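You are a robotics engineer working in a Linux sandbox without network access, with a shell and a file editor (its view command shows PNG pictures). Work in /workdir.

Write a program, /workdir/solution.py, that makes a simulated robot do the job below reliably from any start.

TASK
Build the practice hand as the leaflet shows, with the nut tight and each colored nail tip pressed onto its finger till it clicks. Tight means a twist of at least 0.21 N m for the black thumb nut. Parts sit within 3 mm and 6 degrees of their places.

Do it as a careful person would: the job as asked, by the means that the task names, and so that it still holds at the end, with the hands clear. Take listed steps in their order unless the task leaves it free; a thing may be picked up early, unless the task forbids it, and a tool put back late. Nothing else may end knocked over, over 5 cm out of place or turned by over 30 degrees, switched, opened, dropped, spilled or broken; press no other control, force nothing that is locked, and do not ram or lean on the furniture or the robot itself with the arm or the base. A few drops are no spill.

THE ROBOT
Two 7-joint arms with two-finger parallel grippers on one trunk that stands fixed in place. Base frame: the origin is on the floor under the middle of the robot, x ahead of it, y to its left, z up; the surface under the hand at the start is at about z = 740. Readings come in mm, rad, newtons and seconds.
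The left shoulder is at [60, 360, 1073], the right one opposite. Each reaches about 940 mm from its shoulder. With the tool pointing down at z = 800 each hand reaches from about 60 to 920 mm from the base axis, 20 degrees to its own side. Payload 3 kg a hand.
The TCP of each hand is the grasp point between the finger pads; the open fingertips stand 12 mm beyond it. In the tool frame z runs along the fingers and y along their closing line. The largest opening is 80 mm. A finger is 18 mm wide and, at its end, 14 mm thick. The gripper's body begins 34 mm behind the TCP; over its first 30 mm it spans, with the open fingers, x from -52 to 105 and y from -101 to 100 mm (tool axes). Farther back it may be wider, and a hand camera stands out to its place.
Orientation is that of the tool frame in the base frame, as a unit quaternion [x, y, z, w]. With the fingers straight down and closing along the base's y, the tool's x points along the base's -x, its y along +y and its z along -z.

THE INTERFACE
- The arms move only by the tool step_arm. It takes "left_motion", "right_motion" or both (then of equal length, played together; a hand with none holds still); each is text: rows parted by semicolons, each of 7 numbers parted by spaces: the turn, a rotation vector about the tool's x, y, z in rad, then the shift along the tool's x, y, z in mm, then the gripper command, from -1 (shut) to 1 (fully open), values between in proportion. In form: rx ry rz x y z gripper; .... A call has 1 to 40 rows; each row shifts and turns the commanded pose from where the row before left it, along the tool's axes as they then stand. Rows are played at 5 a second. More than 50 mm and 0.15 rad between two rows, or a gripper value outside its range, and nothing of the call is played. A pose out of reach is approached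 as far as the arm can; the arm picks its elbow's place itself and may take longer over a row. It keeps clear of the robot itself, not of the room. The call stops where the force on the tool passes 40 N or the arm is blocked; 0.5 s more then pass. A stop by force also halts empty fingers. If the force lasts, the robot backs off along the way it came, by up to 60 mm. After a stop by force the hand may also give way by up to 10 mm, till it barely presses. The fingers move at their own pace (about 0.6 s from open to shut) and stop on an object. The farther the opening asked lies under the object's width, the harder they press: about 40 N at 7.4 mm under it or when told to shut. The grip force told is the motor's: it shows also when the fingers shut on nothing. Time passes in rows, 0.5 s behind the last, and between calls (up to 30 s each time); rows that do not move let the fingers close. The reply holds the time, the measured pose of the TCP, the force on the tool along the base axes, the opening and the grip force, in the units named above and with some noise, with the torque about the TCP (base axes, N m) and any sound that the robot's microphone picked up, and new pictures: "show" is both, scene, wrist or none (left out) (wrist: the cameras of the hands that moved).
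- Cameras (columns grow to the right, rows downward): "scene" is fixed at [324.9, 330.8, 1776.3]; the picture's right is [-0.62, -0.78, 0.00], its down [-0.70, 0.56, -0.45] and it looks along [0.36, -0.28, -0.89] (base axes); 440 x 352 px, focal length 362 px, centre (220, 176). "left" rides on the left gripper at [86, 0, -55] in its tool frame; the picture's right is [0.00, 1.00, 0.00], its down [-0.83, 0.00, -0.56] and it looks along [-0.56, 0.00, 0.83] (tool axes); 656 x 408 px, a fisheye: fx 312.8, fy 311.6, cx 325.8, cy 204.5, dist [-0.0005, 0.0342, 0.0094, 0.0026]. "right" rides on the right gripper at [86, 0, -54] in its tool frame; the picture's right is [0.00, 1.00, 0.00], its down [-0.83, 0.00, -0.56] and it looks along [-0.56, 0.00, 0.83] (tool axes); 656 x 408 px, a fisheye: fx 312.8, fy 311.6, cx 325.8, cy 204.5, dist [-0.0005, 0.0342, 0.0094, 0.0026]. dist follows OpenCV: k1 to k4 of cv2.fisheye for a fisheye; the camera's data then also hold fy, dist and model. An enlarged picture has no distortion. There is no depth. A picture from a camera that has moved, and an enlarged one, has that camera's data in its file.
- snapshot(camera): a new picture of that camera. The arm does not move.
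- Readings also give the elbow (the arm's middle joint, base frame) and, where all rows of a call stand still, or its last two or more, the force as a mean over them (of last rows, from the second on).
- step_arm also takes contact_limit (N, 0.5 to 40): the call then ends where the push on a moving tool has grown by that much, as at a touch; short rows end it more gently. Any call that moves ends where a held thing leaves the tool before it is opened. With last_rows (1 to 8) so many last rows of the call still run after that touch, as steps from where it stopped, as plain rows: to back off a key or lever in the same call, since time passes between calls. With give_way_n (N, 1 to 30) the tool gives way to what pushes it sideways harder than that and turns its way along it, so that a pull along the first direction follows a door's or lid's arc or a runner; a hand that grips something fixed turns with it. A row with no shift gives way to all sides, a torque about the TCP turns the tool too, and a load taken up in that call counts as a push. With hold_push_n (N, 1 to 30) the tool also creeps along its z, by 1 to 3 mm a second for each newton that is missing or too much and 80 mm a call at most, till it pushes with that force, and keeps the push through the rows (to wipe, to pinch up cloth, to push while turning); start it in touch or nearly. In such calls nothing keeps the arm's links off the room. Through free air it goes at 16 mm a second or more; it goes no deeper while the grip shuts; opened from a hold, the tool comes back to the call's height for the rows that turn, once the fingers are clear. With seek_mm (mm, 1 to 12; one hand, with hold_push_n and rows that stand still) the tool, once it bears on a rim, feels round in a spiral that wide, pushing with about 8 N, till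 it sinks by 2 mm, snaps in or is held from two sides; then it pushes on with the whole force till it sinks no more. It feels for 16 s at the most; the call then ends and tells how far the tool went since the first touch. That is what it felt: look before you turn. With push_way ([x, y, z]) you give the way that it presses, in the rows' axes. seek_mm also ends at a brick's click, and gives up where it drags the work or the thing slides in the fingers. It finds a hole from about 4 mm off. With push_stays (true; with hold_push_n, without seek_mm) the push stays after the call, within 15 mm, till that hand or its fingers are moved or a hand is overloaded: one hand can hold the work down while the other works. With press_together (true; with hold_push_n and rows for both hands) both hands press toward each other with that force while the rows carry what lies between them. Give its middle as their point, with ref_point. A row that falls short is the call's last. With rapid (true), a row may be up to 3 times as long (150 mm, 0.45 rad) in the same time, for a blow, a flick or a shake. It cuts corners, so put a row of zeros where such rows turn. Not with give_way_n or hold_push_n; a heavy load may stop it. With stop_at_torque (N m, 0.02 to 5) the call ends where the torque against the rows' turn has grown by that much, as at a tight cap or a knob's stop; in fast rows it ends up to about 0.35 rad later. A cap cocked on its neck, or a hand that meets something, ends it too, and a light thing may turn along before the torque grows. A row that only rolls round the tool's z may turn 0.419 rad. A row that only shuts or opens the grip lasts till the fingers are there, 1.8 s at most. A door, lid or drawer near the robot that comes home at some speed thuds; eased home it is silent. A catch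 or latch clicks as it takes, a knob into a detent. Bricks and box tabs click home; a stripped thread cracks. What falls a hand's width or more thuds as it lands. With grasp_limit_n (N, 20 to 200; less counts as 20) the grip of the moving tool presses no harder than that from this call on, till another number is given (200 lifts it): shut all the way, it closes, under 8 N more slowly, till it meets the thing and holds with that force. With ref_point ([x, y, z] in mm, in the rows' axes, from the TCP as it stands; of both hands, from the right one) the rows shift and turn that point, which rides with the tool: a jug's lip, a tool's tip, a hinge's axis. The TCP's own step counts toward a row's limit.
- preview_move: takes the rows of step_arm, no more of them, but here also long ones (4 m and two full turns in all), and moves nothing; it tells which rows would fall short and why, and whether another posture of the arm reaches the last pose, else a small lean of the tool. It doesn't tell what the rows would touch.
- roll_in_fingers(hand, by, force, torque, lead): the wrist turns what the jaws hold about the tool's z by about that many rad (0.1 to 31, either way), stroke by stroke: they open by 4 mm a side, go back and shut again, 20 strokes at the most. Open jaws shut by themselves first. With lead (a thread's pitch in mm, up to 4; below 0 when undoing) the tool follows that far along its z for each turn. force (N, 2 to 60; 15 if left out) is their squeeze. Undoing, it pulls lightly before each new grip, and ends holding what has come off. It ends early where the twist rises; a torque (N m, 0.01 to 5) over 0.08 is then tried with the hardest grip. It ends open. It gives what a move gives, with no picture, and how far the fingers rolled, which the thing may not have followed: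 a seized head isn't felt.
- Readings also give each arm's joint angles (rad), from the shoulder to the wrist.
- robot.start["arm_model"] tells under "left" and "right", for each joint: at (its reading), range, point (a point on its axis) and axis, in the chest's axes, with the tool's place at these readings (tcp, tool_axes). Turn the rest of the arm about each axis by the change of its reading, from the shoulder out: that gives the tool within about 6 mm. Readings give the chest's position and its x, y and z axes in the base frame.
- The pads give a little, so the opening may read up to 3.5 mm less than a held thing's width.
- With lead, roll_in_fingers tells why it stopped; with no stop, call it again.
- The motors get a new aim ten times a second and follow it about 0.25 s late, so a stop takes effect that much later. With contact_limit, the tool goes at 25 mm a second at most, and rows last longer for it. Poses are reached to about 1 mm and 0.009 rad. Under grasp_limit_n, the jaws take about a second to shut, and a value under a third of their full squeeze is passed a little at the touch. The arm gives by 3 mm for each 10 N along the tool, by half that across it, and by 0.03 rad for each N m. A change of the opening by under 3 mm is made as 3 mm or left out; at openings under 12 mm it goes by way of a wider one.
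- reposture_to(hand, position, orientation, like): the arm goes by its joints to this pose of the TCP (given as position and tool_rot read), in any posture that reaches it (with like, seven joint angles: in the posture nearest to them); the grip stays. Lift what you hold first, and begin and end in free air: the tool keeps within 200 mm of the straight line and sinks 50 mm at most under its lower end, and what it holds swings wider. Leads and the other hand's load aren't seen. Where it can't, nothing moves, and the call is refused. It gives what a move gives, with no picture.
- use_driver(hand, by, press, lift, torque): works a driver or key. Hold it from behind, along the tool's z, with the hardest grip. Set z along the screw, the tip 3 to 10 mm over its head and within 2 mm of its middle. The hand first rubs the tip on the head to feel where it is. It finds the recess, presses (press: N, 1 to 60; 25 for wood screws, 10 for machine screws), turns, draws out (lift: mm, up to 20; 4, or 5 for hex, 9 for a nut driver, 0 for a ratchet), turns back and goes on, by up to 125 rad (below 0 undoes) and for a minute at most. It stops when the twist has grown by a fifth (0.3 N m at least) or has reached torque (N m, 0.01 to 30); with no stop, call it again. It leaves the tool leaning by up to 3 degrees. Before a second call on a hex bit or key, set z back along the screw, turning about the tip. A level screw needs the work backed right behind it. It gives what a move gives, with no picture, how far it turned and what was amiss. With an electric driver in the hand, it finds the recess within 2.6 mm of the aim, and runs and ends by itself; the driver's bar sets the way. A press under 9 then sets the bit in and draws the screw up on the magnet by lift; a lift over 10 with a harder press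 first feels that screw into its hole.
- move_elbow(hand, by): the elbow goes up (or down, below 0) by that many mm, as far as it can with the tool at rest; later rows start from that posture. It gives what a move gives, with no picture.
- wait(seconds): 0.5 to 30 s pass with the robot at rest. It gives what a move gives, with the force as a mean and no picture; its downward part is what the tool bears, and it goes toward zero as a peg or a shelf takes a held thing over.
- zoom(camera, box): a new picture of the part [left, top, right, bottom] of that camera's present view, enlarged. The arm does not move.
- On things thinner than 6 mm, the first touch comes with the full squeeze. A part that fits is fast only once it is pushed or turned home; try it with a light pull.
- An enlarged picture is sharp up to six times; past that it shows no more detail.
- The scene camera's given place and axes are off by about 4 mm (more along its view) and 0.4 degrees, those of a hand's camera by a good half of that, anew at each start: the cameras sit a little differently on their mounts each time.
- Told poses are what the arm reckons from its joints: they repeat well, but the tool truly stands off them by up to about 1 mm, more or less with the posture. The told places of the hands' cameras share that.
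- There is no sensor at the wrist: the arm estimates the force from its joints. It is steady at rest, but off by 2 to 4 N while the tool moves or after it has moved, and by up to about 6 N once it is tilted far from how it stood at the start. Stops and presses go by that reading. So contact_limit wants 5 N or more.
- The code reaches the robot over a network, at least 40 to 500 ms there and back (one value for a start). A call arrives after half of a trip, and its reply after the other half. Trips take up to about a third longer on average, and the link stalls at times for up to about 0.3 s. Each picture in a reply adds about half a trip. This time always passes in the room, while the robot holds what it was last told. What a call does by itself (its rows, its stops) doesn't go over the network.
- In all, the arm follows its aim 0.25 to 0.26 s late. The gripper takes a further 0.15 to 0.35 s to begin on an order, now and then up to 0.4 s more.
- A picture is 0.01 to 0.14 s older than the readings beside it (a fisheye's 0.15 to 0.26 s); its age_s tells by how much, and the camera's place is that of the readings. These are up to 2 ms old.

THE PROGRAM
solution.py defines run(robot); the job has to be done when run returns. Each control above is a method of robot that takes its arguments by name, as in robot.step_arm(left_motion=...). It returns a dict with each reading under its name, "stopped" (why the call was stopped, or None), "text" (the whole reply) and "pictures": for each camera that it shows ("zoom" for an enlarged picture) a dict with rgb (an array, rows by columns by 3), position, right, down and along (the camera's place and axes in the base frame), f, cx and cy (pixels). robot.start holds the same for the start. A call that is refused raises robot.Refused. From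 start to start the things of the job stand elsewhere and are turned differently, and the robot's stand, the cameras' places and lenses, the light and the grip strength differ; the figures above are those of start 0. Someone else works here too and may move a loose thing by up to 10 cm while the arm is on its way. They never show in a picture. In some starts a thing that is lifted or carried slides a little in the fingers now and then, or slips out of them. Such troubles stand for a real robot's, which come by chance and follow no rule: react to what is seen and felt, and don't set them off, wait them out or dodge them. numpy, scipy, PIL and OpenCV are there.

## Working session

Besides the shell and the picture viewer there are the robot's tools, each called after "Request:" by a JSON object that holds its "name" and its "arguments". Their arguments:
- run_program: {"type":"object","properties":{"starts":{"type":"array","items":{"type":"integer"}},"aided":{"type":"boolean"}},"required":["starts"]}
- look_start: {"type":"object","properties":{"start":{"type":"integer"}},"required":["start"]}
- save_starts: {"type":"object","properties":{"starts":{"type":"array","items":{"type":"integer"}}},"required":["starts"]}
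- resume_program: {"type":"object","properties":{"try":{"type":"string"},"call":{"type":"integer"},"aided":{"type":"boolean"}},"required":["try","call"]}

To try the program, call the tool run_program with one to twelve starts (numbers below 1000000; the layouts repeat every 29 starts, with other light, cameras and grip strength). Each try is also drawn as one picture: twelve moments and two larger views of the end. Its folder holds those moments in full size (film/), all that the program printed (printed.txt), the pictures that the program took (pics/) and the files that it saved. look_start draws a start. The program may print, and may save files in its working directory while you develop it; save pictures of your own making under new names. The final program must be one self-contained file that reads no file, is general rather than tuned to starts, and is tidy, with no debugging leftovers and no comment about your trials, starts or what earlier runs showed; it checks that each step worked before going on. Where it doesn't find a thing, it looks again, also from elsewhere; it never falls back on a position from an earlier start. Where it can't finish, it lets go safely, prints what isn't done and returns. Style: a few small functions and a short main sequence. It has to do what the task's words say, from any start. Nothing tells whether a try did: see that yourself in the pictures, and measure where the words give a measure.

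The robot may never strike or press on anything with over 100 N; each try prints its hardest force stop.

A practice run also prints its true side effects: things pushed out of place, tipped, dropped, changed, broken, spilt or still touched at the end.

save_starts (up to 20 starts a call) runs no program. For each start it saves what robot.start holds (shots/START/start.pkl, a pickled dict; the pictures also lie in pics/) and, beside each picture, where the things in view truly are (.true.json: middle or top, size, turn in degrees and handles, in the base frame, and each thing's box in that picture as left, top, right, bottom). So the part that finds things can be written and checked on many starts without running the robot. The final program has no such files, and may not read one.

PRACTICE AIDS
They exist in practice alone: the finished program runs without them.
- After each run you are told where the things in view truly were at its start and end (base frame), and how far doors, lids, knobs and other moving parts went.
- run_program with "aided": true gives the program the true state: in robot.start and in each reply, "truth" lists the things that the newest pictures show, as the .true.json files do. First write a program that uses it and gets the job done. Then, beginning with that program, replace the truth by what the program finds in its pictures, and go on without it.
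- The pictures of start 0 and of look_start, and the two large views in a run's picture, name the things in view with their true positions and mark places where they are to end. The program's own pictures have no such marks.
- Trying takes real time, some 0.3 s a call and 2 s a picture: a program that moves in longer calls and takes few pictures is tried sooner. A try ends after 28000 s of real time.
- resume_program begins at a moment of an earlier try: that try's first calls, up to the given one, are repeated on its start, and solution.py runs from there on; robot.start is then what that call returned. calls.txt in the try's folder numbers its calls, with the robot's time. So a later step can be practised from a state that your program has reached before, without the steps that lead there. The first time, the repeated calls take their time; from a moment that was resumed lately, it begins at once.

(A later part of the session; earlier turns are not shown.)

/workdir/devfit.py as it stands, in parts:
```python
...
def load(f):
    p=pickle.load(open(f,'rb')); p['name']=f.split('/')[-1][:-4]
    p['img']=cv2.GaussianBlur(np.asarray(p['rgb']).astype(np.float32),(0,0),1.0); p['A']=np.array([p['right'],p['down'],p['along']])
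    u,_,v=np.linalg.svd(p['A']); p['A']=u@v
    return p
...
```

```bash
cd /workdir && ls && cat lib0.py && cat tools.py
```

```text
calL.pkl
calL2.pkl
devfit.py
exp1.py
fing.pkl
fing2.pkl
fit_fing.py
fit_fing2.py
fit_jaw.py
fit_nail.py
fit_palm.py
fit_stand.py
lib0.py
mont.py
nail.pkl
pics
runs
shots
solution.py
stand.pkl
start0
tools.py
v
import numpy as np, cv2, pickle, json
from scipy.spatial.transform import Rotation as Rot
DOWN=Rot.from_quat([0,1,0,0])
def down(yaw,pitch=0): return Rot.from_euler('z',yaw,degrees=True)*Rot.from_euler('y',-pitch,degrees=True)*DOWN
class Arm:
    def __init__(s,robot,hand):
        s.r=robot;s.h=hand;s.g=1.0;s.last=robot.start
        s.g=min(1,s.last[hand+'_width']/40-1)
    @property
    def p(s): return np.array(s.last[s.h+'_position'])
    @property
    def R(s): return Rot.from_quat(s.last[s.h+'_tool_rot'])
    def rows(s,p,R,step=45,turn=0.14,g=None):
        p0,R0=s.p,s.R
        rv=(R0.inv()*R).as_rotvec(); d=np.array(p)-p0
        n=max(1,int(np.ceil(max(np.linalg.norm(d)/step,np.linalg.norm(rv)/turn))))
        out=[]
        for i in range(n):
            Ri=R0*Rot.from_rotvec(rv*i/n)
            out.append([*(rv/n),*Ri.inv().apply(d/n),s.g if g is None else g])
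        return out
    def play(s,rows,**k):
        for i in range(0,len(rows),40):
            s.last=s.r.step_arm(**{s.h+'_motion':';'.join(' '.join('%.5f'%v for v in r) for r in rows[i:i+40])},**k)
            if s.last['stopped']: print('stopped',s.last['stopped']);break
        return s.last
    def go(s,p,R=None,step=45,turn=0.14,**k):
        R=s.R if R is None else R
        r=s.play(s.rows(p,R,step,turn),**k)
        print(s.h,'go',np.round(p,1),'->',s.p,'rot err',np.round((R.inv()*s.R).as_rotvec(),4),'F',r[s.h+'_force'],'t',r['time_s'])
        return r
    def grip(s,w,**k):
        s.g=max(-1,min(1,w/40-1)); r=s.play([[0]*6+[s.g]],**k); print('grip',w,r[s.h+'_width'],r[s.h+'_finger_force']); return r
CAM=np.array([86,0,-55.]); ALONG=np.array([-0.5627,0,0.8267])
def view(arm,target,dist,yaw,pitch):
    R=down(yaw,pitch); arm.go(np.array(target)-R.apply(ALONG)*dist-R.apply(CAM),R)
def save(name,pic):
    cv2.imwrite(name+'.png',np.asarray(pic['rgb'])[:,:,::-1]); pickle.dump(pic,open(name+'.pkl','wb'))
def project(pic,P):
    d=np.atleast_2d(P)-pic['position']; x=d@pic['right'];y=d@pic['down'];z=d@pic['along']
    if pic.get('model')=='fisheye':
        r=np.hypot(x,y)+1e-9; t=np.arctan2(r,z); k=pic['dist']; td=t*(1+k[0]*t**2+k[1]*t**4+k[2]*t**6+k[3]*t**8)
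        return np.c_[pic['cx']+pic['f']*td*x/r,pic['cy']+pic['fy']*td*y/r]
    return np.c_[pic['cx']+pic['f']*x/z,pic['cy']+pic['f']*y/z]
def zoom_at(robot,hand,P,half,name,pic=None):
    pic=pic or robot.snapshot(camera=hand)['pictures'][hand]
    u,v=project(pic,P)[0]; h=half/np.linalg.norm(np.array(P)-pic['position'])*pic['f']
    z=robot.zoom(camera=hand,box=[float(u-h),float(v-h),float(u+h),float(v+h)])['pictures']['zoom']; save(name,z); return z
def shoot(arm,P,half,name):
    st=arm.r.start; h=arm.h; p0=st['pictures'][h]; R0=Rot.from_quat(st[h+'_tool_rot']); T=arm.R*R0.inv()
    pic=dict(p0,position=arm.p+T.apply(p0['position']-np.array(st[h+'_position'])),**{k:T.apply(p0[k]) for k in ('right','down','along')})
    u,v=project(pic,P)[0]; hh=half/np.linalg.norm(np.array(P)-pic['position'])*pic['f']
    z=arm.r.zoom(camera=h,box=[float(max(0,u-hh)),float(max(0,v-hh)),float(min(656,u+hh)),float(min(408,v+hh))])['pictures']['zoom']
    z['tcp']=arm.p; z['rot']=arm.R.as_quat(); z['hand']=h; z['width']=arm.last[h+'_width']; z['joints']=arm.last[h+'_joint angles']; save(name,z); return z
import numpy as np, cv2, pickle, json
from scipy.spatial.transform import Rotation as Rot
from lib0 import project
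def load(f): return pickle.load(open(f,'rb'))
def ortho(pic,c,z,half,ppm,yaw=0,grid=10):
    # picture: right = local x, up = local y
    n=int(2*half*ppm); u=(np.arange(n)+.5)/ppm-half
    X,Y=np.meshgrid(u,-u); a=np.radians(yaw)
    P=np.c_[(c[0]+X*np.cos(a)-Y*np.sin(a)).ravel(),(c[1]+X*np.sin(a)+Y*np.cos(a)).ravel(),np.full(n*n,z)]
    q=project(pic,P).astype(np.float32).reshape(n,n,2)-0.5
    im=cv2.remap(np.ascontiguousarray(pic['rgb'][:,:,::-1]),q[...,0],q[...,1],cv2.INTER_CUBIC)
    if grid:
        ov=im.copy()
        for k in np.arange(-(half//grid)*grid,half,grid):
            p=int((k+half)*ppm); cv2.line(ov,(p,0),(p,n),(255,255,0),1); cv2.line(ov,(0,n-p),(n,n-p),(255,255,0),1)
        im=cv2.addWeighted(im,.75,ov,.25,0)
        for k in np.arange(-(half//grid)*grid,half,grid):
            p=int((k+half)*ppm); cv2.putText(im,'%d'%k,(p-8,n-4),0,.35,(0,255,255),1); cv2.putText(im,'%d'%k,(1,n-p+4),0,.35,(0,255,255),1)
    return im
def ray(pic,uv):
    uv=np.atleast_2d(uv); d=((uv[:,:1]-pic['cx'])*pic['right']+(uv[:,1:]-pic['cy'])*pic['down'])/pic['f']+pic['along']; return d/np.linalg.norm(d,axis=1)[:,None]
def tri(obs):
    A=0;b=0
    for pic,uv in obs:
        d=ray(pic,uv)[0]; M=np.eye(3)-np.outer(d,d); A=A+M; b=b+M@pic['position']
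    X=np.linalg.solve(A,b); return X,[np.round(np.linalg.norm(np.cross(ray(p,uv)[0],X-p['position'])),2) for p,uv in obs]
```

```bash
cd /workdir && cat devfit.py && cat fit_palm.py && cat fit_stand.py && cat fit_fing2.py && cat fit_nail.py && cat fit_jaw.py
```

```text
import numpy as np, cv2, pickle, glob
from scipy.spatial.transform import Rotation as Rot
from scipy.spatial import ConvexHull
from scipy.optimize import least_squares
from scipy.ndimage import map_coordinates
def load(f):
    p=pickle.load(open(f,'rb')); p['name']=f.split('/')[-1][:-4]
    p['img']=cv2.GaussianBlur(np.asarray(p['rgb']).astype(np.float32),(0,0),1.0); p['A']=np.array([p['right'],p['down'],p['along']])
    u,_,v=np.linalg.svd(p['A']); p['A']=u@v
    return p
def campose(p,c,e=None):
    # c: rotvec(deg) + shift in camera axes ; e: per view error (deg, mm) in camera axes
    c=c if e is None else c+e
    A=Rot.from_rotvec(np.radians(c[:3])).as_matrix().T@p['A']; return A,p['position']+c[3:]@p['A']
def proj(p,cam,P):
    d=(P-cam[1])@cam[0].T; return d[:,:2]/d[:,2:]*p['f']+[p['cx']-.5,p['cy']-.5]
def place(V,q):
    R=Rot.from_euler('z',q[3],degrees=True)
    if len(q)>4: R=R*Rot.from_rotvec(np.radians([q[4],q[5],0]))
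    return R.apply(V)+q[:3]
def hidden(P,eye,solid,eps=0.3):
    E=ConvexHull(solid).equations; d=eye-P; d/=np.linalg.norm(d,axis=1)[:,None]
    a=P@E[:,:3].T+E[:,3]+eps; b=d@E[:,:3].T
    with np.errstate(all='ignore'): t=-a/b
    lo=np.where(b<0,t,0).max(1); hi=np.where(b>0,t,1e9).min(1); return np.maximum(lo,0)<hi
def flat(parts): return np.vstack([v for _,v in parts])
def samples(parts,W,p,cam,step=7):
    # kinds: 'line' open polyline, 'loop' closed, 'solid' convex silhouette + occluder, 'block' occluder only; suffix z: no samples at lowest level
    uv=proj(p,cam,W); k=0; S=[]; occ=[]
    for kind,v in parts:
        idx=np.arange(k,k+len(v)); k+=len(v)
        me=len(occ) if kind.startswith('solid') else -1
        if kind.startswith(('solid','block')): occ.append(W[idx])
        if kind=='block': continue
        if kind.startswith(('solid','hull')): idx=idx[cv2.convexHull(uv[idx].astype(np.float32),returnPoints=False).ravel()]
        if kind!='line': idx=np.r_[idx,idx[0]]
        L=np.linalg.norm(np.diff(uv[idx],axis=0),axis=1); s=np.r_[0,np.cumsum(L)]
        at=np.arange(step/2,s[-1],step); j=np.searchsorted(s,at)-1; t=(at-s[j])/L[j]
        ok=np.ones(len(j),bool)
        if kind in('line','loop'): ok=(L[j]<12)|((t*L[j]>3)&((1-t)*L[j]>3))
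        if kind.endswith('z'): ok&=np.maximum(W[idx[j],2],W[idx[j+1],2])>W[idx,2].min()+0.8
        S.append(np.c_[idx[j],idx[j+1],t,np.full(len(t),me)][ok])
    S=np.vstack(S); i=S[:,0].astype(int); j=S[:,1].astype(int); t=S[:,2:3]; own=S[:,3]
    P=W[i]*(1-t)+W[j]*t; q=proj(p,cam,P); H,Wd=p['img'].shape[:2]
    ok=(q[:,0]>8)&(q[:,0]<Wd-8)&(q[:,1]>8)&(q[:,1]<H-8)
    for k,o in enumerate(occ): ok&=~hidden(P,cam[1],o,np.where((own==k)|(own<0),.3,-.3)[:,None])
    T=uv[j]-uv[i]; T/=np.linalg.norm(T,axis=1)[:,None]
    return i[ok],j[ok],t[ok],q[ok],T[ok]
def measure(p,q,T,w,thr=1.2):
    N=np.c_[-T[:,1],T[:,0]]; s=np.arange(-w-1,w+2); G=q[:,None,None]+N[:,None,None]*s[None,:,None,None]+T[:,None,None]*np.array([-2,0,2])[None,None,:,None]
    G=G.astype(np.float32).reshape(len(q),-1,2)
    v=np.stack([map_coordinates(p['img'][...,c],[G[...,1],G[...,0]],order=1,mode='nearest') for c in range(3)],-1).reshape(len(q),len(s),3,3).mean(2)
    g=np.linalg.norm(v[:,2:]-v[:,:-2],axis=2)/2; s=s[1:-1]
    pk=(g[:,1:-1]>=g[:,2:])&(g[:,1:-1]>=g[:,:-2]); sc=np.sqrt(g[:,1:-1])*pk*np.exp(-.5*(s[1:-1]/w)**2)
    k=sc.argmax(1)+1; r=np.arange(len(q)); a,b,c=g[r,k-1],g[r,k],g[r,k+1]
    off=s[k]+np.clip(.5*(a-c)/(a-2*b+c-1e-9),-.5,.5); ok=(sc.max(1)>0)&(b>thr)
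    return N,q+N*off[:,None],ok
def fit(jobs,dims,free,poses,cal,widths=(20,12,6,4,3),viewsig=(0.05,0.3),calsig=(0.3,2.5),posesig=None,hold=False,verbose=True):
    # jobs: list of (pic, modelfn, posekey, calkey)
    pk=list(poses); ck=list(cal); nv=len(jobs)
    x0=np.r_[[dims[k] for k in free],np.concatenate([poses[k] for k in pk]),np.concatenate([cal[k] for k in ck]),np.zeros(6*nv)]
    def un(x):
        d=dict(dims,**dict(zip(free,x))); k=len(free); P={}
        for n in pk: P[n]=x[k:k+len(poses[n])]; k+=len(poses[n])
        C={n:x[k+6*i:k+6*i+6] for i,n in enumerate(ck)}; k+=6*len(ck); return d,P,C,x[k:].reshape(nv,6)
    x=x0.copy()
    for w in widths:
        d,P,C,E=un(x); M=[]
        for (p,fn,a,b),e in zip(jobs,E):
            parts=fn(d); cam=campose(p,C[b],e); i,j,t,q,T=samples(parts,place(flat(parts),P[a]),p,cam); N,m,ok=measure(p,q,T,w); M.append((i[ok],j[ok],t[ok],N[ok],m[ok],q))
        def res(x):
            d,P,C,E=un(x); out=[]; Wc={}
            for (p,fn,a,b),e,(i,j,t,N,m,_) in zip(jobs,E,M):
                if (fn,a) not in Wc: Wc[fn,a]=place(flat(fn(d)),P[a])
                W=Wc[fn,a]; out.append(((proj(p,campose(p,C[b],e),W[i]*(1-t)+W[j]*t)-m)*N).sum(1))
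            pr=[(E/np.repeat(viewsig,3)).ravel()*3]+[(C[b]-(cal[b] if hold else 0))/np.repeat(calsig,3) for b in ck]+[(x[:len(free)]-x0[:len(free)])*.05]
            if posesig: pr+=[(P[k]-poses[k])/posesig[k] for k in posesig]
            return np.concatenate(out),np.concatenate(pr)
        for it in range(3):
            r,pr=res(x); f0=np.r_[r,pr]; J=np.zeros((len(f0),len(x))); ng=len(x)-6*nv
            for k in range(ng): y=x.copy(); y[k]+=1e-4; J[:,k]=(np.concatenate(res(y))-f0)/1e-4
            ends=np.r_[0,np.cumsum([len(m[0]) for m in M])]
            for k in range(6):
                y=x.copy(); y[ng+k::6]+=1e-4; dj=(np.concatenate(res(y))-f0)/1e-4
                for v in range(nv): J[ends[v]:ends[v+1],ng+6*v+k]=dj[ends[v]:ends[v+1]]; J[len(r)+6*v+k,ng+6*v+k]=dj[len(r)+6*v+k]
            wt=np.r_[1/(1+(r/max(w/5,.6))**2),np.ones(len(pr))]
            x=x-np.linalg.solve(J.T@(J*wt[:,None])+1e-6*np.eye(len(x)),J.T@(f0*wt))
    r,_=res(x); d,P,C,E=un(x)
    if verbose:
        np.set_printoptions(precision=2,suppress=True,linewidth=200)
        print('n',len(r),'med',np.median(abs(r)).round(2),'inl',(abs(r)<1).mean().round(2)); print({k:round(float(d[k]),2) for k in free}); print(P); print(C); print('view err rms',E.std(0))
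    vis=[]
    for (p,fn,a,b),e,m in zip(jobs,E,M):
        im=np.ascontiguousarray(p['rgb'][:,:,::-1]); parts=fn(d); q=samples(parts,place(flat(parts),P[a]),p,campose(p,C[b],e),4)[3]
        for u in q: cv2.circle(im,(int(u[0]*16),int(u[1]*16)),10,(0,255,0),-1,cv2.LINE_AA,4)
        vis.append(cv2.resize(im[::-1,::-1],(656,656)))
    return d,P,C,E,vis
def show(vis,cols=3,f='v/m.png',s=1):
    vis=list(vis)+[vis[0]*0]*(-len(vis)%cols); M=np.vstack([np.hstack(vis[i:i+cols]) for i in range(0,len(vis),cols)]); cv2.imwrite(f,cv2.resize(M,None,fx=s,fy=s,interpolation=cv2.INTER_AREA))
def ring(x,y,z,r,n=32): a=np.arange(n)*2*np.pi/n; return np.c_[x+r*np.cos(a),y+r*np.sin(a),np.full(n,z)]
def atz(xy,z): return np.c_[np.array(xy,float),np.full(len(xy),z)]
def box(x0,x1,y0,y1,z0,z1): return np.array([[x,y,z] for x in(x0,x1) for y in(y0,y1) for z in(z0,z1)],float)
def rbox(x0,x1,y0,y1,z0,z1,r):
    a=np.radians(np.arange(0,91,22.5)); o=np.array([[np.cos(e)*np.cos(t),np.cos(e)*np.sin(t),np.sin(e)] for e in a for t in a])
    return np.vstack([np.array([x,y,z])+r*(o-1)*[sx,sy,sz] for x,sx in((x0,-1),(x1,1)) for y,sy in((y0,-1),(y1,1)) for z,sz in((z0,-1),(z1,1))])
MOUNT=np.array([85.6,0,-54.5]); s_,c_=0.5623,0.8269
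MA=np.array([[0,1,0],[-c_,0,-s_],[-s_,0,c_]]); MA/=np.linalg.norm(MA,axis=1)[:,None]
def rehome(p):
    if 'tcp' in p:
        R=p['A'].T@MA; p['position']=p['tcp']+R@MOUNT
    return p
from devfit import *
def slot(d,c):
    return np.array([(d['front'],c+d['nw']),(d['h0'],c+d['nw']),(d['h0'],c+d['hw']),(d['h1'],c+d['hw']),(d['h1'],c-d['hw']),(d['h0'],c-d['hw']),(d['h0'],c-d['nw']),(d['front'],c-d['nw'])])
def palm(d):
    z=0; P=[('loop',ring(0,0,z,d['r0'])),('loop',ring(d['pin'],0,z,d['r1']))]
    t=slot(d,0); t=np.c_[t[:,1]+d['tx'],-t[:,0]+d['ty']]
    front=np.vstack([[(d['front'],40)]]+[slot(d,d[k]) for k in('s0','s1','s2','s3')]+[[(d['front'],-40)]])
    P+=[('line',atz(front,z)),('line',atz(np.vstack([[(9,d['L'])],t,[(-43,d['L'])]]),z))]
    P+=[('line',atz(l,z)) for l in ([(25,d['wl']),(50,d['wl'])],[(25,d['wr']),(50,d['wr'])],[(d['back'],-20),(d['back'],20)],[(-43,d['Rr']),(-21,d['Rr'])],[(d['a0'],40),(d['a1'],27)],[(-19,d['b0']),(1,d['b1'])],[(6,d['c0']),(18,d['c1'])])]
    return P
D=dict(front=-46,nw=4.4,hw=7.4,h0=-37.4,h1=-27.6,r0=4.4,r1=4,pin=34,tx=-6,ty=-3,s0=31.5,s1=10.5,s2=-10.5,s3=-31.5,L=43,Rr=-43,wl=25,wr=-25,back=54,a0=13,a1=21,b0=-42.8,b1=-39.5,c0=-37.5,c1=-28)
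def nut(d): return [('loop',ring(0,0,0,d['nr'])),('loop',ring(0,0,0,d['nh']))]
def cover(d): return [('loop',ring(0,0,0,d['cr0'])),('loop',ring(d['cpin'],0,0,d['cr1']))]
D.update(nr=15,nh=4.1,cr0=4.4,cr1=4,cpin=34)
if __name__=='__main__':
    g=lambda n:sorted(glob.glob('runs/005_start0/%s_*.pkl'%n)+glob.glob('runs/004_start0/%s_*.pkl'%n))
    jobs=[(load(f),palm,'palm','L') for f in g('palm')]
    pos={'palm':np.array([651-3,340-2,758,32.])}
    d,P,C,E,vis=fit(jobs,D,[],pos,{'L':np.zeros(6)},widths=(30,20,12,6,4))
    jobs+=[(load(f),nut,'nut','L') for f in g('nut')]+[(load(f),cover,'cover','L') for f in g('cover')]
    P.update(nut=np.array([627,461,756,0.]),cover=np.array([454+2.1,380-3.4,753,122.]))
    d,P,C,E,vis=fit(jobs,D,[k for k in D if k!='pin'],P,C,widths=(16,12,6,4,3))
    print(E)
    show([vis[i] for i in (0,3,5,10,16,17)])
    pickle.dump(C,open('calL.pkl','wb'))
from devfit import *
import fit_palm as fp
from fit_jaw import g
def cyl(x,r,z0,z1,rt,ch): return np.vstack([ring(x,0,z0,r),ring(x,0,z1-ch,r),ring(x,0,z1,rt)])
def rb(x0,x1,y0,y1,z0,z1,r):
    B=rbox(x0,x1,y0,y1,z0-r,z1,r); B[:,2]=np.maximum(B[:,2],z0); return B
def stand(d):
    return [('solid',np.vstack([ring(0,0,0,d['sr']),ring(0,0,d['sh']-d['sc'],d['sr2']),ring(0,0,d['sh'],d['st'])])),('solid',cyl(34,d['pr'],0,d['ph'],d['pt'],d['pc'])),
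      ('solidz',rb(d['ax0'],d['ax1'],d['ay0'],d['ay1'],d['pz']+2,d['az'],d['ar'])),('solidz',rb(d['bx0'],d['bx1'],d['by0'],d['by1'],d['pz']+2,d['az'],d['ar'])),
      ('solidz',rb(d['x0'],d['x1'],d['y0'],d['y1'],-17,d['pz'],d['r'])),('block',box(-26,46,-20,20,-10,0))]
D=dict(sr=3.8,sr2=3.9,sh=43.6,st=2.7,sc=2,pr=3.5,ph=28.3,pt=2.1,pc=2.5,ax0=-127.5,ax1=-72,ay0=-72,ay1=72,az=4.5,ar=3,bx0=-54,bx1=-14,by0=66,by1=104,pz=-10,x0=-132,x1=62,y0=-84,y1=111.5,r=2)
if __name__=='__main__':
    C=pickle.load(open('calL2.pkl','rb')); C['R']=np.array([-0.1,-0.22,0.16,-2.22,-1.31,-0.6])
    P={'palm':np.array([647.34,338.46,755.93,31.7])}; DD=dict(fp.D,**D); DD.update(nw=4.45,hw=7.45,h0=-37.5,h1=-27.55)
    jobs=[(load(f),fp.palm,'palm','L') for f in g('palm')]
    jobs+=[(load(f),stand,'standL','L') for f in g('standL')+g('standLw')]+[(load(f),stand,'standR','R') for f in g('standR')+g('standRw')+g('stand')]
    P['standL']=np.array([690.5,111,759.5,0.]);P['standR']=np.array([690.9,110,757.9,0.])
    d,P,C,E,vis=fit(jobs,DD,[],P,C,widths=(12,8,6))
    d,P,C,E,vis=fit(jobs,DD,[k for k in D if k!='pz'],P,C,widths=(12,8,6,4,3,3))
    show([vis[13],vis[18],vis[30]]); pickle.dump((d,P,C),open('stand.pkl','wb'))
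from fit_fing import *
import fit_stand as fs
d,P,C=pickle.load(open('fing.pkl','rb')); ds,Ps,_=pickle.load(open('stand.pkl','rb'))
d.update(b10=3.5,t10=9,b9=1,b0=2,w10=.35,x0=9,hw=7.03,nw=4.03,s0=5,ringa=10,littlea=27,middlea=-6,thumba=32,indexa=-22)
ds.update(pt=2.3,ph=27.5,pc=1.5,pr=3.5,r=3); d.update({k:v for k,v in ds.items() if k not in d and k!='pz'})
stand=lambda d:fs.stand(dict(ds))
up=np.array([0,0,0,0,.5623,-.8269]); C['R']+=up*3.8
for n in P: P[n][2]=739.6
jobs=[(rehome(load(f)),FN[n],n,'R') for n in F for f in g(n)]
for f in sorted(glob.glob('runs/004_start0/*_a.pkl')+glob.glob('runs/004_start0/*_top.pkl')):
    n=f.split('/')[-1].split('_')[0]
    if n in F: jobs.append((load(f),FN[n],n,'R'))
d,P,C,E,vis=fit(jobs,d,[],P,C,widths=(12,8,6,4),viewsig=(.03,.2),calsig=(.3,5))
free=[k for k in D if k not in('w2','x0','hw','nw','s0') and k[-1]!='a']
d,P,C,E,vis=fit(jobs,d,free,P,C,widths=(6,6,4,3,3),viewsig=(.03,.2),calsig=(.3,5))
show([vis[i] for i in (10,20,28)]); pickle.dump((d,P,C),open('fing2.pkl','wb'))
from devfit import *
g=lambda n:sorted(glob.glob('runs/005_start0/%s_*.pkl'%n))
def half(x,w,z0,z1,e,n=13):
    a=np.linspace(0,np.pi,n); c,s=np.cos(a),np.sin(a)
    return np.c_[np.full(n,x),w*np.sign(c)*abs(c)**e,z0+(z1-z0)*abs(s)**e]
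def nail(d):
    return [('solid',np.vstack([half(d['x%d'%i],d['w%d'%i],d.get('b%d'%i,0),d['t%d'%i],d['e']) for i in range(7)]))]
D=dict(e=.6)
for i,(x,w,t) in enumerate([(13.5,6,3),(12,7.5,6.3),(5,8,7),(-2.5,8,7),(-8.5,6,6),(-12,3.5,4),(-13.5,1.2,2)]): D.update({'x%d'%i:x,'w%d'%i:w,'t%d'%i:t})
if __name__=='__main__':
    C={'L':np.array([0.12,0.22,-0.17,-0.78,1.92,0.49])+np.array([0,0,0,0,.5623,-.8269])*-2.4}
    P={'n':np.array([768.5,414.5,758.,0])}
    jobs=[(rehome(load(f)),nail,'n','L') for f in g('nail')]
    d,P,_,E,vis=fit(jobs,D,[],P,C,widths=(25,20,16,12,8),calsig=(.002,.01),hold=True,viewsig=(.02,.15))
    d,P,_,E,vis=fit(jobs,D,[k for k in D if k!='x0'],P,C,widths=(12,8,6,4,3,3),calsig=(.002,.01),hold=True,viewsig=(.02,.15))
    show([v[150:550,130:530] for v in vis],4,'v/m2.png'); pickle.dump((d,P,C),open('nail.pkl','wb'))
from devfit import *
import fit_palm as fp
def jaws(w):
    def f(d):
        P=[]
        for s in (1,-1):
            y=w/2
            P+=[('line',np.array([[d['jx'],s*(y+d['jo']),d['jt']],[d['jx2'],s*(y+d['jo2']),d['jb']],[d['jx2'],s*(y+1.5),d['jb']]])),
                ('line',np.array([[-d['jx'],s*(y+1),d['jt']],[-d['jx'],s*(y+d['jo3']),d['jt']],[d['jx'],s*(y+d['jo4']),d['jt']]])),
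                ('line',np.array([[d['jx'],s*(y+1.5),d['jt']],[d['jx'],s*(y+7),d['jt']]]))]
        return P
    return f
D=dict(jx=8.8,jx2=8.7,jt=-5.8,jo=9.5,jo2=9,jo3=8,jo4=8.5,jb=12.2)
g=lambda n:sorted(glob.glob('runs/005_start0/%s_*.pkl'%n)+glob.glob('runs/004_start0/%s_*.pkl'%n))
def jawjobs():
    jj=[]
    for f in g('jawL?0'):
        p=load(f); R=Rot.from_quat(p['rot']); p['A']=R.inv().apply(p['A']); p['position']=R.inv().apply(p['position']-p['tcp']); jj.append((p,jaws(p['width']),'tool','L'))
    return jj
if __name__=='__main__':
    P={'tool':np.zeros(4)}; C=pickle.load(open('calL.pkl','rb')); ps={'tool':np.full(4,1e-3)}
    jobs=jawjobs()+[(load(f),fp.palm,'palm','L') for f in g('palm')]; P['palm']=np.array([647.39,338.52,756.35,31.5]); DD=dict(fp.D,**D); DD.update(nw=4.45,hw=7.45,h0=-37.5,h1=-27.55)
    d,P,C,E,vis=fit(jobs,DD,[k for k in D if k!='jb'],P,C,widths=(25,16,12,6,4,3),posesig=ps)
    print(E[:6]); show(vis[:6:2])
    pickle.dump(C,open('calL2.pkl','wb'))
```

View /workdir/start0/pics/000_scene.png

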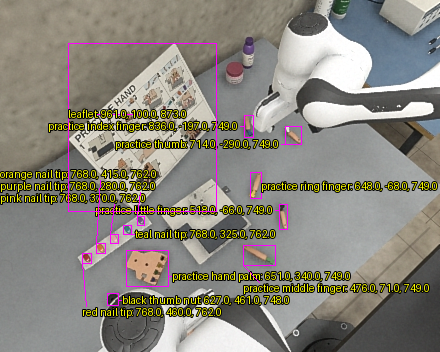

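```bash
cd /workdir && cat fit_fing.py && cat exp1.py && python3 -c "
import pickle,json,numpy as np
d,P,C=pickle.load(open('fing2.pkl','rb')); print({k:round(float(v),2) for k,v in d.items()})
s=pickle.load(open('shots/0/start.pkl','rb')); print([k for k in s]); print(s['arm_model']['left']); print(s['arm_model']['right'])
print(open('shots/0/pics/000_scene.true.json').read()[:1500])
"; ls runs/005_start0 | head -100; ls runs/005_start0/pics | head -3
```

```text
from devfit import *
g=lambda n:sorted(glob.glob('runs/005_start0/%s_*.pkl'%n))
def sect(x,w,z0,z1,e,n=24):
    a=np.arange(n)*2*np.pi/n; c,s=np.cos(a),np.sin(a)
    return np.c_[np.full(n,x),w*np.sign(c)*abs(c)**e,(z0+z1)/2+(z1-z0)/2*np.sign(s)*abs(s)**e]
def finger(n):
    def f(d):
        L,W,e=d[n+'L'],d[n+'W'],d['e']; R=Rot.from_euler('z',-d[n+'a'],degrees=True)
        hw,nw,x0=d['hw'],d['nw'],d['x0']; x1=x0+9
        T=atz([(1,nw),(x0,nw),(x0,hw),(x1,hw),(x1,-hw),(x0,-hw),(x0,-nw),(1,-nw)],d['tz'])
        P=[('line',R.apply(T)),('solid',R.apply(box(x0,x1,-hw,hw,d['tb'],d['tz']))),('block',R.apply(box(0,x0+8,-nw,nw,d['tb'],d['tz'])))]
        s0=-d['s0']; px=s0-L+d[n+'p']; P+=[('solid',np.vstack([ring(px,0,d['bed'],d['pr'],16),ring(px,0,d['pz']-1,d['pr'],16),ring(px,0,d['pz'],d['pt'],16)]))]
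        st=[0,1.5,6,.25*L,.385*L,.53*L,L-21,L-17,L-6,L-2,L]
        S=[sect(s0-x,W*d['w%d'%i],d.get('b%d'%i,0),d.get('t%d'%i,d['bed']),e) for i,x in enumerate(st)]
        return P+[('solid',np.vstack(S[a:b+1])) for a,b in((0,3),(3,5),(5,7),(7,10))]
    return f
D=dict(e=.73,hw=7,nw=4,x0=12,tz=13.5,tb=7,bed=12.3,pr=2,pz=17.5,pt=1.3,s0=2,b0=2,b1=.5,b9=1,b10=4,t0=13,t1=16,t2=17.3,t3=16.3,t4=17.3,t5=15.8,t6=15.3,t9=11.5,t10=9)
for i,w in enumerate([.7,.92,1,.96,1,.94,.9,.88,.82,.62,.25]): D['w%d'%i]=w
F=dict(ring=(67,8.5,10,7.7,[633.8,-49,124.6]),little=(53.5,7.8,28,7.2,[533.5,-71.3,-30]),middle=(73,8.5,-6,7.4,[451.3,61.5,200.9]),thumb=(52,9.1,32,8.3,[729.2,-286.3,4]),index=(64.5,8.5,-22,8,[818.3,-183.2,147.8]))
P={}
for n,(L,W,a,p,c) in F.items():
    D.update({n+'L':L,n+'W':W,n+'a':a,n+'p':p}); P[n]=np.array([c[0],c[1],737.5,c[2]])
FN={n:finger(n) for n in F}
if __name__=='__main__':
    C={'R':np.array([-0.13,-0.12,0.01,-2.75,-1.15,-1.2])}
    jobs=[(rehome(load(f)),FN[n],n,'R') for n in F for f in g(n)]
    for f in sorted(glob.glob('runs/004_start0/*_a.pkl')):
        n=f.split('/')[-1][:-6]
        if n in F: jobs.append((load(f),FN[n],n,'R'))
    d,P,_,E,vis=fit(jobs,D,[],P,C,widths=(20,16,12,8),calsig=(.002,.01),hold=True,viewsig=(.02,.15))
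    d,P,C,E,vis=fit(jobs,D,[k for k in D if k not in('w2',)],P,C,widths=(8,8,6,4,3,3),calsig=(.002,.01),hold=True,viewsig=(.02,.15))
    show([vis[i] for i in (0,5,10,15,20,24)]); pickle.dump((d,P,C),open('fing.pkl','wb'))
def run(robot):
    np.set_printoptions(precision=2,suppress=True,linewidth=200)
    a=Arm(robot,'right'); R=down(170); p0=np.array([590,60,830.]); a.go([590,-100,900],down(80)); a.go(p0,R)
    rng=np.random.default_rng(0)
    def mv(ds,**k): a.play([[0,0,0,*R.inv().apply(d),a.g] for d in ds],**k)
    cmd=np.zeros(3)
    def trial(name,path,n=10):
        nonlocal cmd
        out=[]
        for i in range(n):
            t=rng.uniform(-1,1,3)*[1,1,0]; pts=[cmd]+[t+np.array(q) for q in path]; mv(np.diff(pts,axis=0)); cmd=t; out.append(a.p-p0-t)
        out=np.array(out); print(name,'mean',out.mean(0),'std',out.std(0)); print(out.T)
    trial('direct',[[0,0,0]],8)
    trial('diag4',[[3,3,4],[0,0,0]],8)
    trial('diag4slow',[[3,3,4]]+[np.array([3,3,4])*k for k in (1,.7,.45,.25,.1,0)],8)
    trial('side+down',[[0,4,6],[0,4,6],[0,0,6],[0,0,6],[0,0,3],[0,0,0]],8)
    trial('dither',[np.array([0,1,1])*k for k in (3,3,-2,-2,1.2,1.2,-.7,-.7,0)],8)
    trial('big',[[0,15,15],[0,15,15],[0,5,5],[0,1.5,1.5],[0,0,0]],8)
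    for i in range(8):
        mv([[0,0,-.8]]*10); cmd=cmd-[0,0,8]; print('desc',a.p-p0-cmd,a.last['right_joint angles'])
    print(robot.preview_move(right_motion='0 0 0 400 0 0 1')['text'])
    print(robot.preview_move(right_motion='0 0 -1.5 0 0 0 1'))
{'e': 0.75, 'hw': 7.03, 'nw': 4.03, 'x0': 9.0, 'tz': 13.61, 'tb': 7.49, 'bed': 12.53, 'pr': 2.23, 'pz': 16.24, 'pt': 1.54, 's0': 5.0, 'b0': 0.23, 'b1': 0.27, 'b9': -0.07, 'b10': 5.68, 't0': 12.53, 't1': 15.53, 't2': 17.68, 't3': 16.72, 't4': 17.64, 't5': 15.88, 't6': 15.51, 't9': 11.49, 't10': 9.81, 'w0': 0.71, 'w1': 0.91, 'w2': 1.0, 'w3': 0.96, 'w4': 1.01, 'w5': 0.91, 'w6': 0.92, 'w7': 0.86, 'w8': 0.83, 'w9': 0.7, 'w10': 0.46, 'ringL': 67.7, 'ringW': 8.7, 'ringa': 10.0, 'ringp': 7.85, 'littleL': 53.86, 'littleW': 7.99, 'littlea': 27.0, 'littlep': 7.96, 'middleL': 73.85, 'middleW': 8.72, 'middlea': -6.0, 'middlep': 8.14, 'thumbL': 51.85, 'thumbW': 9.29, 'thumba': 32.0, 'thumbp': 7.97, 'indexL': 65.66, 'indexW': 8.7, 'indexa': -22.0, 'indexp': 7.86, 'front': -46.0, 'h0': -37.5, 'h1': -27.55, 'r0': 4.4, 'r1': 4.0, 'pin': 34.0, 'tx': -6.0, 'ty': -3.0, 's1': 10.5, 's2': -10.5, 's3': -31.5, 'L': 43.0, 'Rr': -43.0, 'wl': 25.0, 'wr': -25.0, 'back': 54.0, 'a0': 13.0, 'a1': 21.0, 'c0': -37.5, 'c1': -28.0, 'nr': 15.0, 'nh': 4.1, 'cr0': 4.4, 'cr1': 4.0, 'cpin': 34.0, 'sr': 3.78, 'sr2': 3.97, 'sh': 43.46, 'st': 2.96, 'sc': 1.38, 'ph': 27.5, 'pc': 1.5, 'ax0': -127.66, 'ax1': -71.9, 'ay0': -71.92, 'ay1': 71.86, 'az': 4.64, 'ar': 3.16, 'bx0': -53.8, 'bx1': -14.07, 'by0': 65.93, 'by1': 103.88, 'x1': 62.2, 'y0': -84.12, 'y1': 112.07, 'r': 3.0}
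['stopped', 'text', 'time_s', 'left_position', 'left_tool_rot', 'left_force', 'left_moment', 'left_width', 'left_finger_force', 'left_joint angles', 'left_elbow', 'right_position', 'right_tool_rot', 'right_force', 'right_moment', 'right_width', 'right_finger_force', 'right_joint angles', 'right_elbow', 'chest position', 'chest axes', 'pictures', 'arm_model']
{'at': [-0.01187, -0.61924, -0.04032, 2.63876, -0.02583, 1.1219, -0.03281], 'range': [[-2.86234, 2.86234], [-1.72788, 1.72788], [-2.86234, 2.86234], [0.10472, 3.03687], [-2.86234, 2.86234], [-0.57596, 3.12414], [-3.64774, 2.07694]], 'point': [[60.0, 360.0, 0.0], [60.0, 360.0, 0.0], [-123.4, 357.8, 257.3], [-56.3, 362.0, 305.2], [325.1, 376.9, 212.8], [325.1, 376.9, 212.8], [413.1, 379.8, 105.8]], 'axis': [[0.0, 0.0, -1.0], [-0.0119, 0.9999, 0.0], [0.5804, 0.0069, -0.8143], [-0.0447, 0.9987, -0.0234], [-0.9004, -0.0301, 0.434], [-0.0336, 0.9994, -0.0002], [0.0001, 0.0002, 1.0]], 'slides': [False, False, False, False, False, False, False], 'tcp': [413.1, 379.8, 5.8], 'tool_axes': [[-1.0, -0.0007, 0.0001], [-0.0007, 1.0, -0.0002], [-0.0001, -0.0002, -1.0]]}
{'at': [0.27698, 0.29758, 0.09198, 1.7661, -0.03037, 1.07949, 0.37978], 'range': [[-2.86234, 2.86234], [-1.72788, 1.72788], [-2.86234, 2.86234], [0.10472, 3.03687], [-2.86234, 2.86234], [-0.57596, 3.12414], [-3.64774, 2.07694]], 'point': [[60.0, -360.0, 0.0], [60.0, -360.0, 0.0], [149.1, -334.7, 302.1], [222.6, -305.9, 278.0], [574.2, -168.5, 169.6], [574.2, -168.5, 169.6], [655.9, -135.9, 62.6]], 'axis': [[0.0, 0.0, 1.0], [-0.2734, 0.9619, 0.0], [0.282, 0.0801, 0.9561], [-0.3567, 0.9338, 0.0269], [0.819, 0.3265, -0.4718], [-0.3702, 0.9289, 0.0001], [-0.0001, 0.0, -1.0]], 'slides': [False, False, False, False, False, False, False], 'tcp': [655.9, -135.9, -37.4], 'tool_axes':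 [[-1.0, 0.0005, 0.0001], [0.0005, 1.0, 0.0], [-0.0001, 0.0, -1.0]]}
{"time_s": 0.0, "things": [{"name": "practice hand palm", "centre": [651.0, 340.0, 749.0], "size": [86.0, 100.0, 18.0], "yaw": -58.0, "tilt": 0, "foot_top_z": [740.0, 758.0], "box": [126, 250, 168, 286]}, {"name": "practice hand cover", "centre": [454.0, 380.0, 746.0], "size": [86.0, 100.0, 13.0], "yaw": 32.0, "tilt": 0, "foot_top_z": [740.0, 753.0]}, {"name": "practice thumb", "centre": [714.0, -290.0, 749.0], "size": [25.0, 75.0, 18.0], "yaw": -86.0, "tilt": 0, "foot_top_z": [740.0, 758.0], "box": [285, 126, 301, 144]}, {"name": "practice index finger", "centre": [836.0, -197.0, 749.0], "size": [22.0, 89.0, 18.0], "yaw": 58.0, "tilt": 0, "foot_top_z": [740.0, 758.0], "box": [244, 115, 253, 137]}, {"name": "practice middle finger", "centre": [476.0, 71.0, 749.0], "size": [18.0, 97.0, 18.0], "yaw": 111.0, "tilt": 0, "foot_top_z": [740.0, 758.0], "box": [243, 245, 275, 265]}, {"name": "practice ring finger", "centre": [648.0, -68.0, 749.0], "size": [19.0, 91.0, 18.0], "yaw": 35.0, "tilt": 0, "foot_top_z": [740.0, 758.0], "box": [250, 172, 261, 198]}, {"name": "practice little finger", "centre": [518.0, -66.0, 749.0], "size": [22.0, 77.0, 18.0], "yaw": -120.0, "tilt": 0, "foot_top_z": [740.0, 758.0], "box": [279, 204, 287, 229]}, {"name": "black thumb nut", "centre": [627.0, 461.0, 748.0], "size": [32.0, 32.0, 16.0], "yaw": -142.0, "tilt": 0, "foot_top_z": [740.0, 756.0], "box": [107, 293, 118, 305]}, {"name": "teal nail tip", "centre": [768.0, 325.0, 762.0], "size": [16.0, 27.
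calls.txt
cover_-170.pkl
cover_-170.png
cover_-90.pkl
cover_-90.png
cover_0.pkl
cover_0.png
cover_90.pkl
cover_90.png
film
film.png
index_-122.pkl
index_-122.png
index_-32.pkl
index_-32.png
index_148.pkl
index_148.png
index_58.pkl
index_58.png
jawL0_m.pkl
jawL0_m.png
jawL0_p.pkl
jawL0_p.png
jawL20_m.pkl
jawL20_m.png
jawL20_p.pkl
jawL20_p.png
jawL50_m.pkl
jawL50_m.png
jawL50_p.pkl
jawL50_p.png
jawL80_m.pkl
jawL80_m.png
jawL80_p.pkl
jawL80_p.png
little_-30.pkl
little_-30.png
little_150.pkl
little_150.png
little_195.pkl
little_195.png
little_60.pkl
little_60.png
middle_-69.pkl
middle_-69.png
middle_111.pkl
middle_111.png
middle_156.pkl
middle_156.png
middle_21.pkl
middle_21.png
nail_-135.pkl
nail_-135.png
nail_-180.pkl
nail_-180.png
nail_-45.pkl
nail_-45.png
nail_-90.pkl
nail_-90.png
nail_0.pkl
nail_0.png
nail_45.pkl
nail_45.png
nail_90.pkl
nail_90.png
nut_-170.pkl
nut_-170.png
nut_-90.pkl
nut_-90.png
nut_0.pkl
nut_0.png
nut_90.pkl
nut_90.png
palm_-120.pkl
palm_-120.png
palm_-170.pkl
palm_-170.png
palm_-60.pkl
palm_-60.png
palm_-90.pkl
palm_-90.png
palm_0.pkl
palm_0.png
palm_30.pkl
palm_30.png
palm_90.pkl
palm_90.png
pics
printed.txt
ring_-55.pkl
ring_-55.png
ring_125.pkl
ring_125.png
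ring_170.pkl
ring_170.png
ring_35.pkl
ring_35.png
solution.py
standL_-135.pkl
standL_-135.png
000_left.json
000_left.png
000_right.json
```

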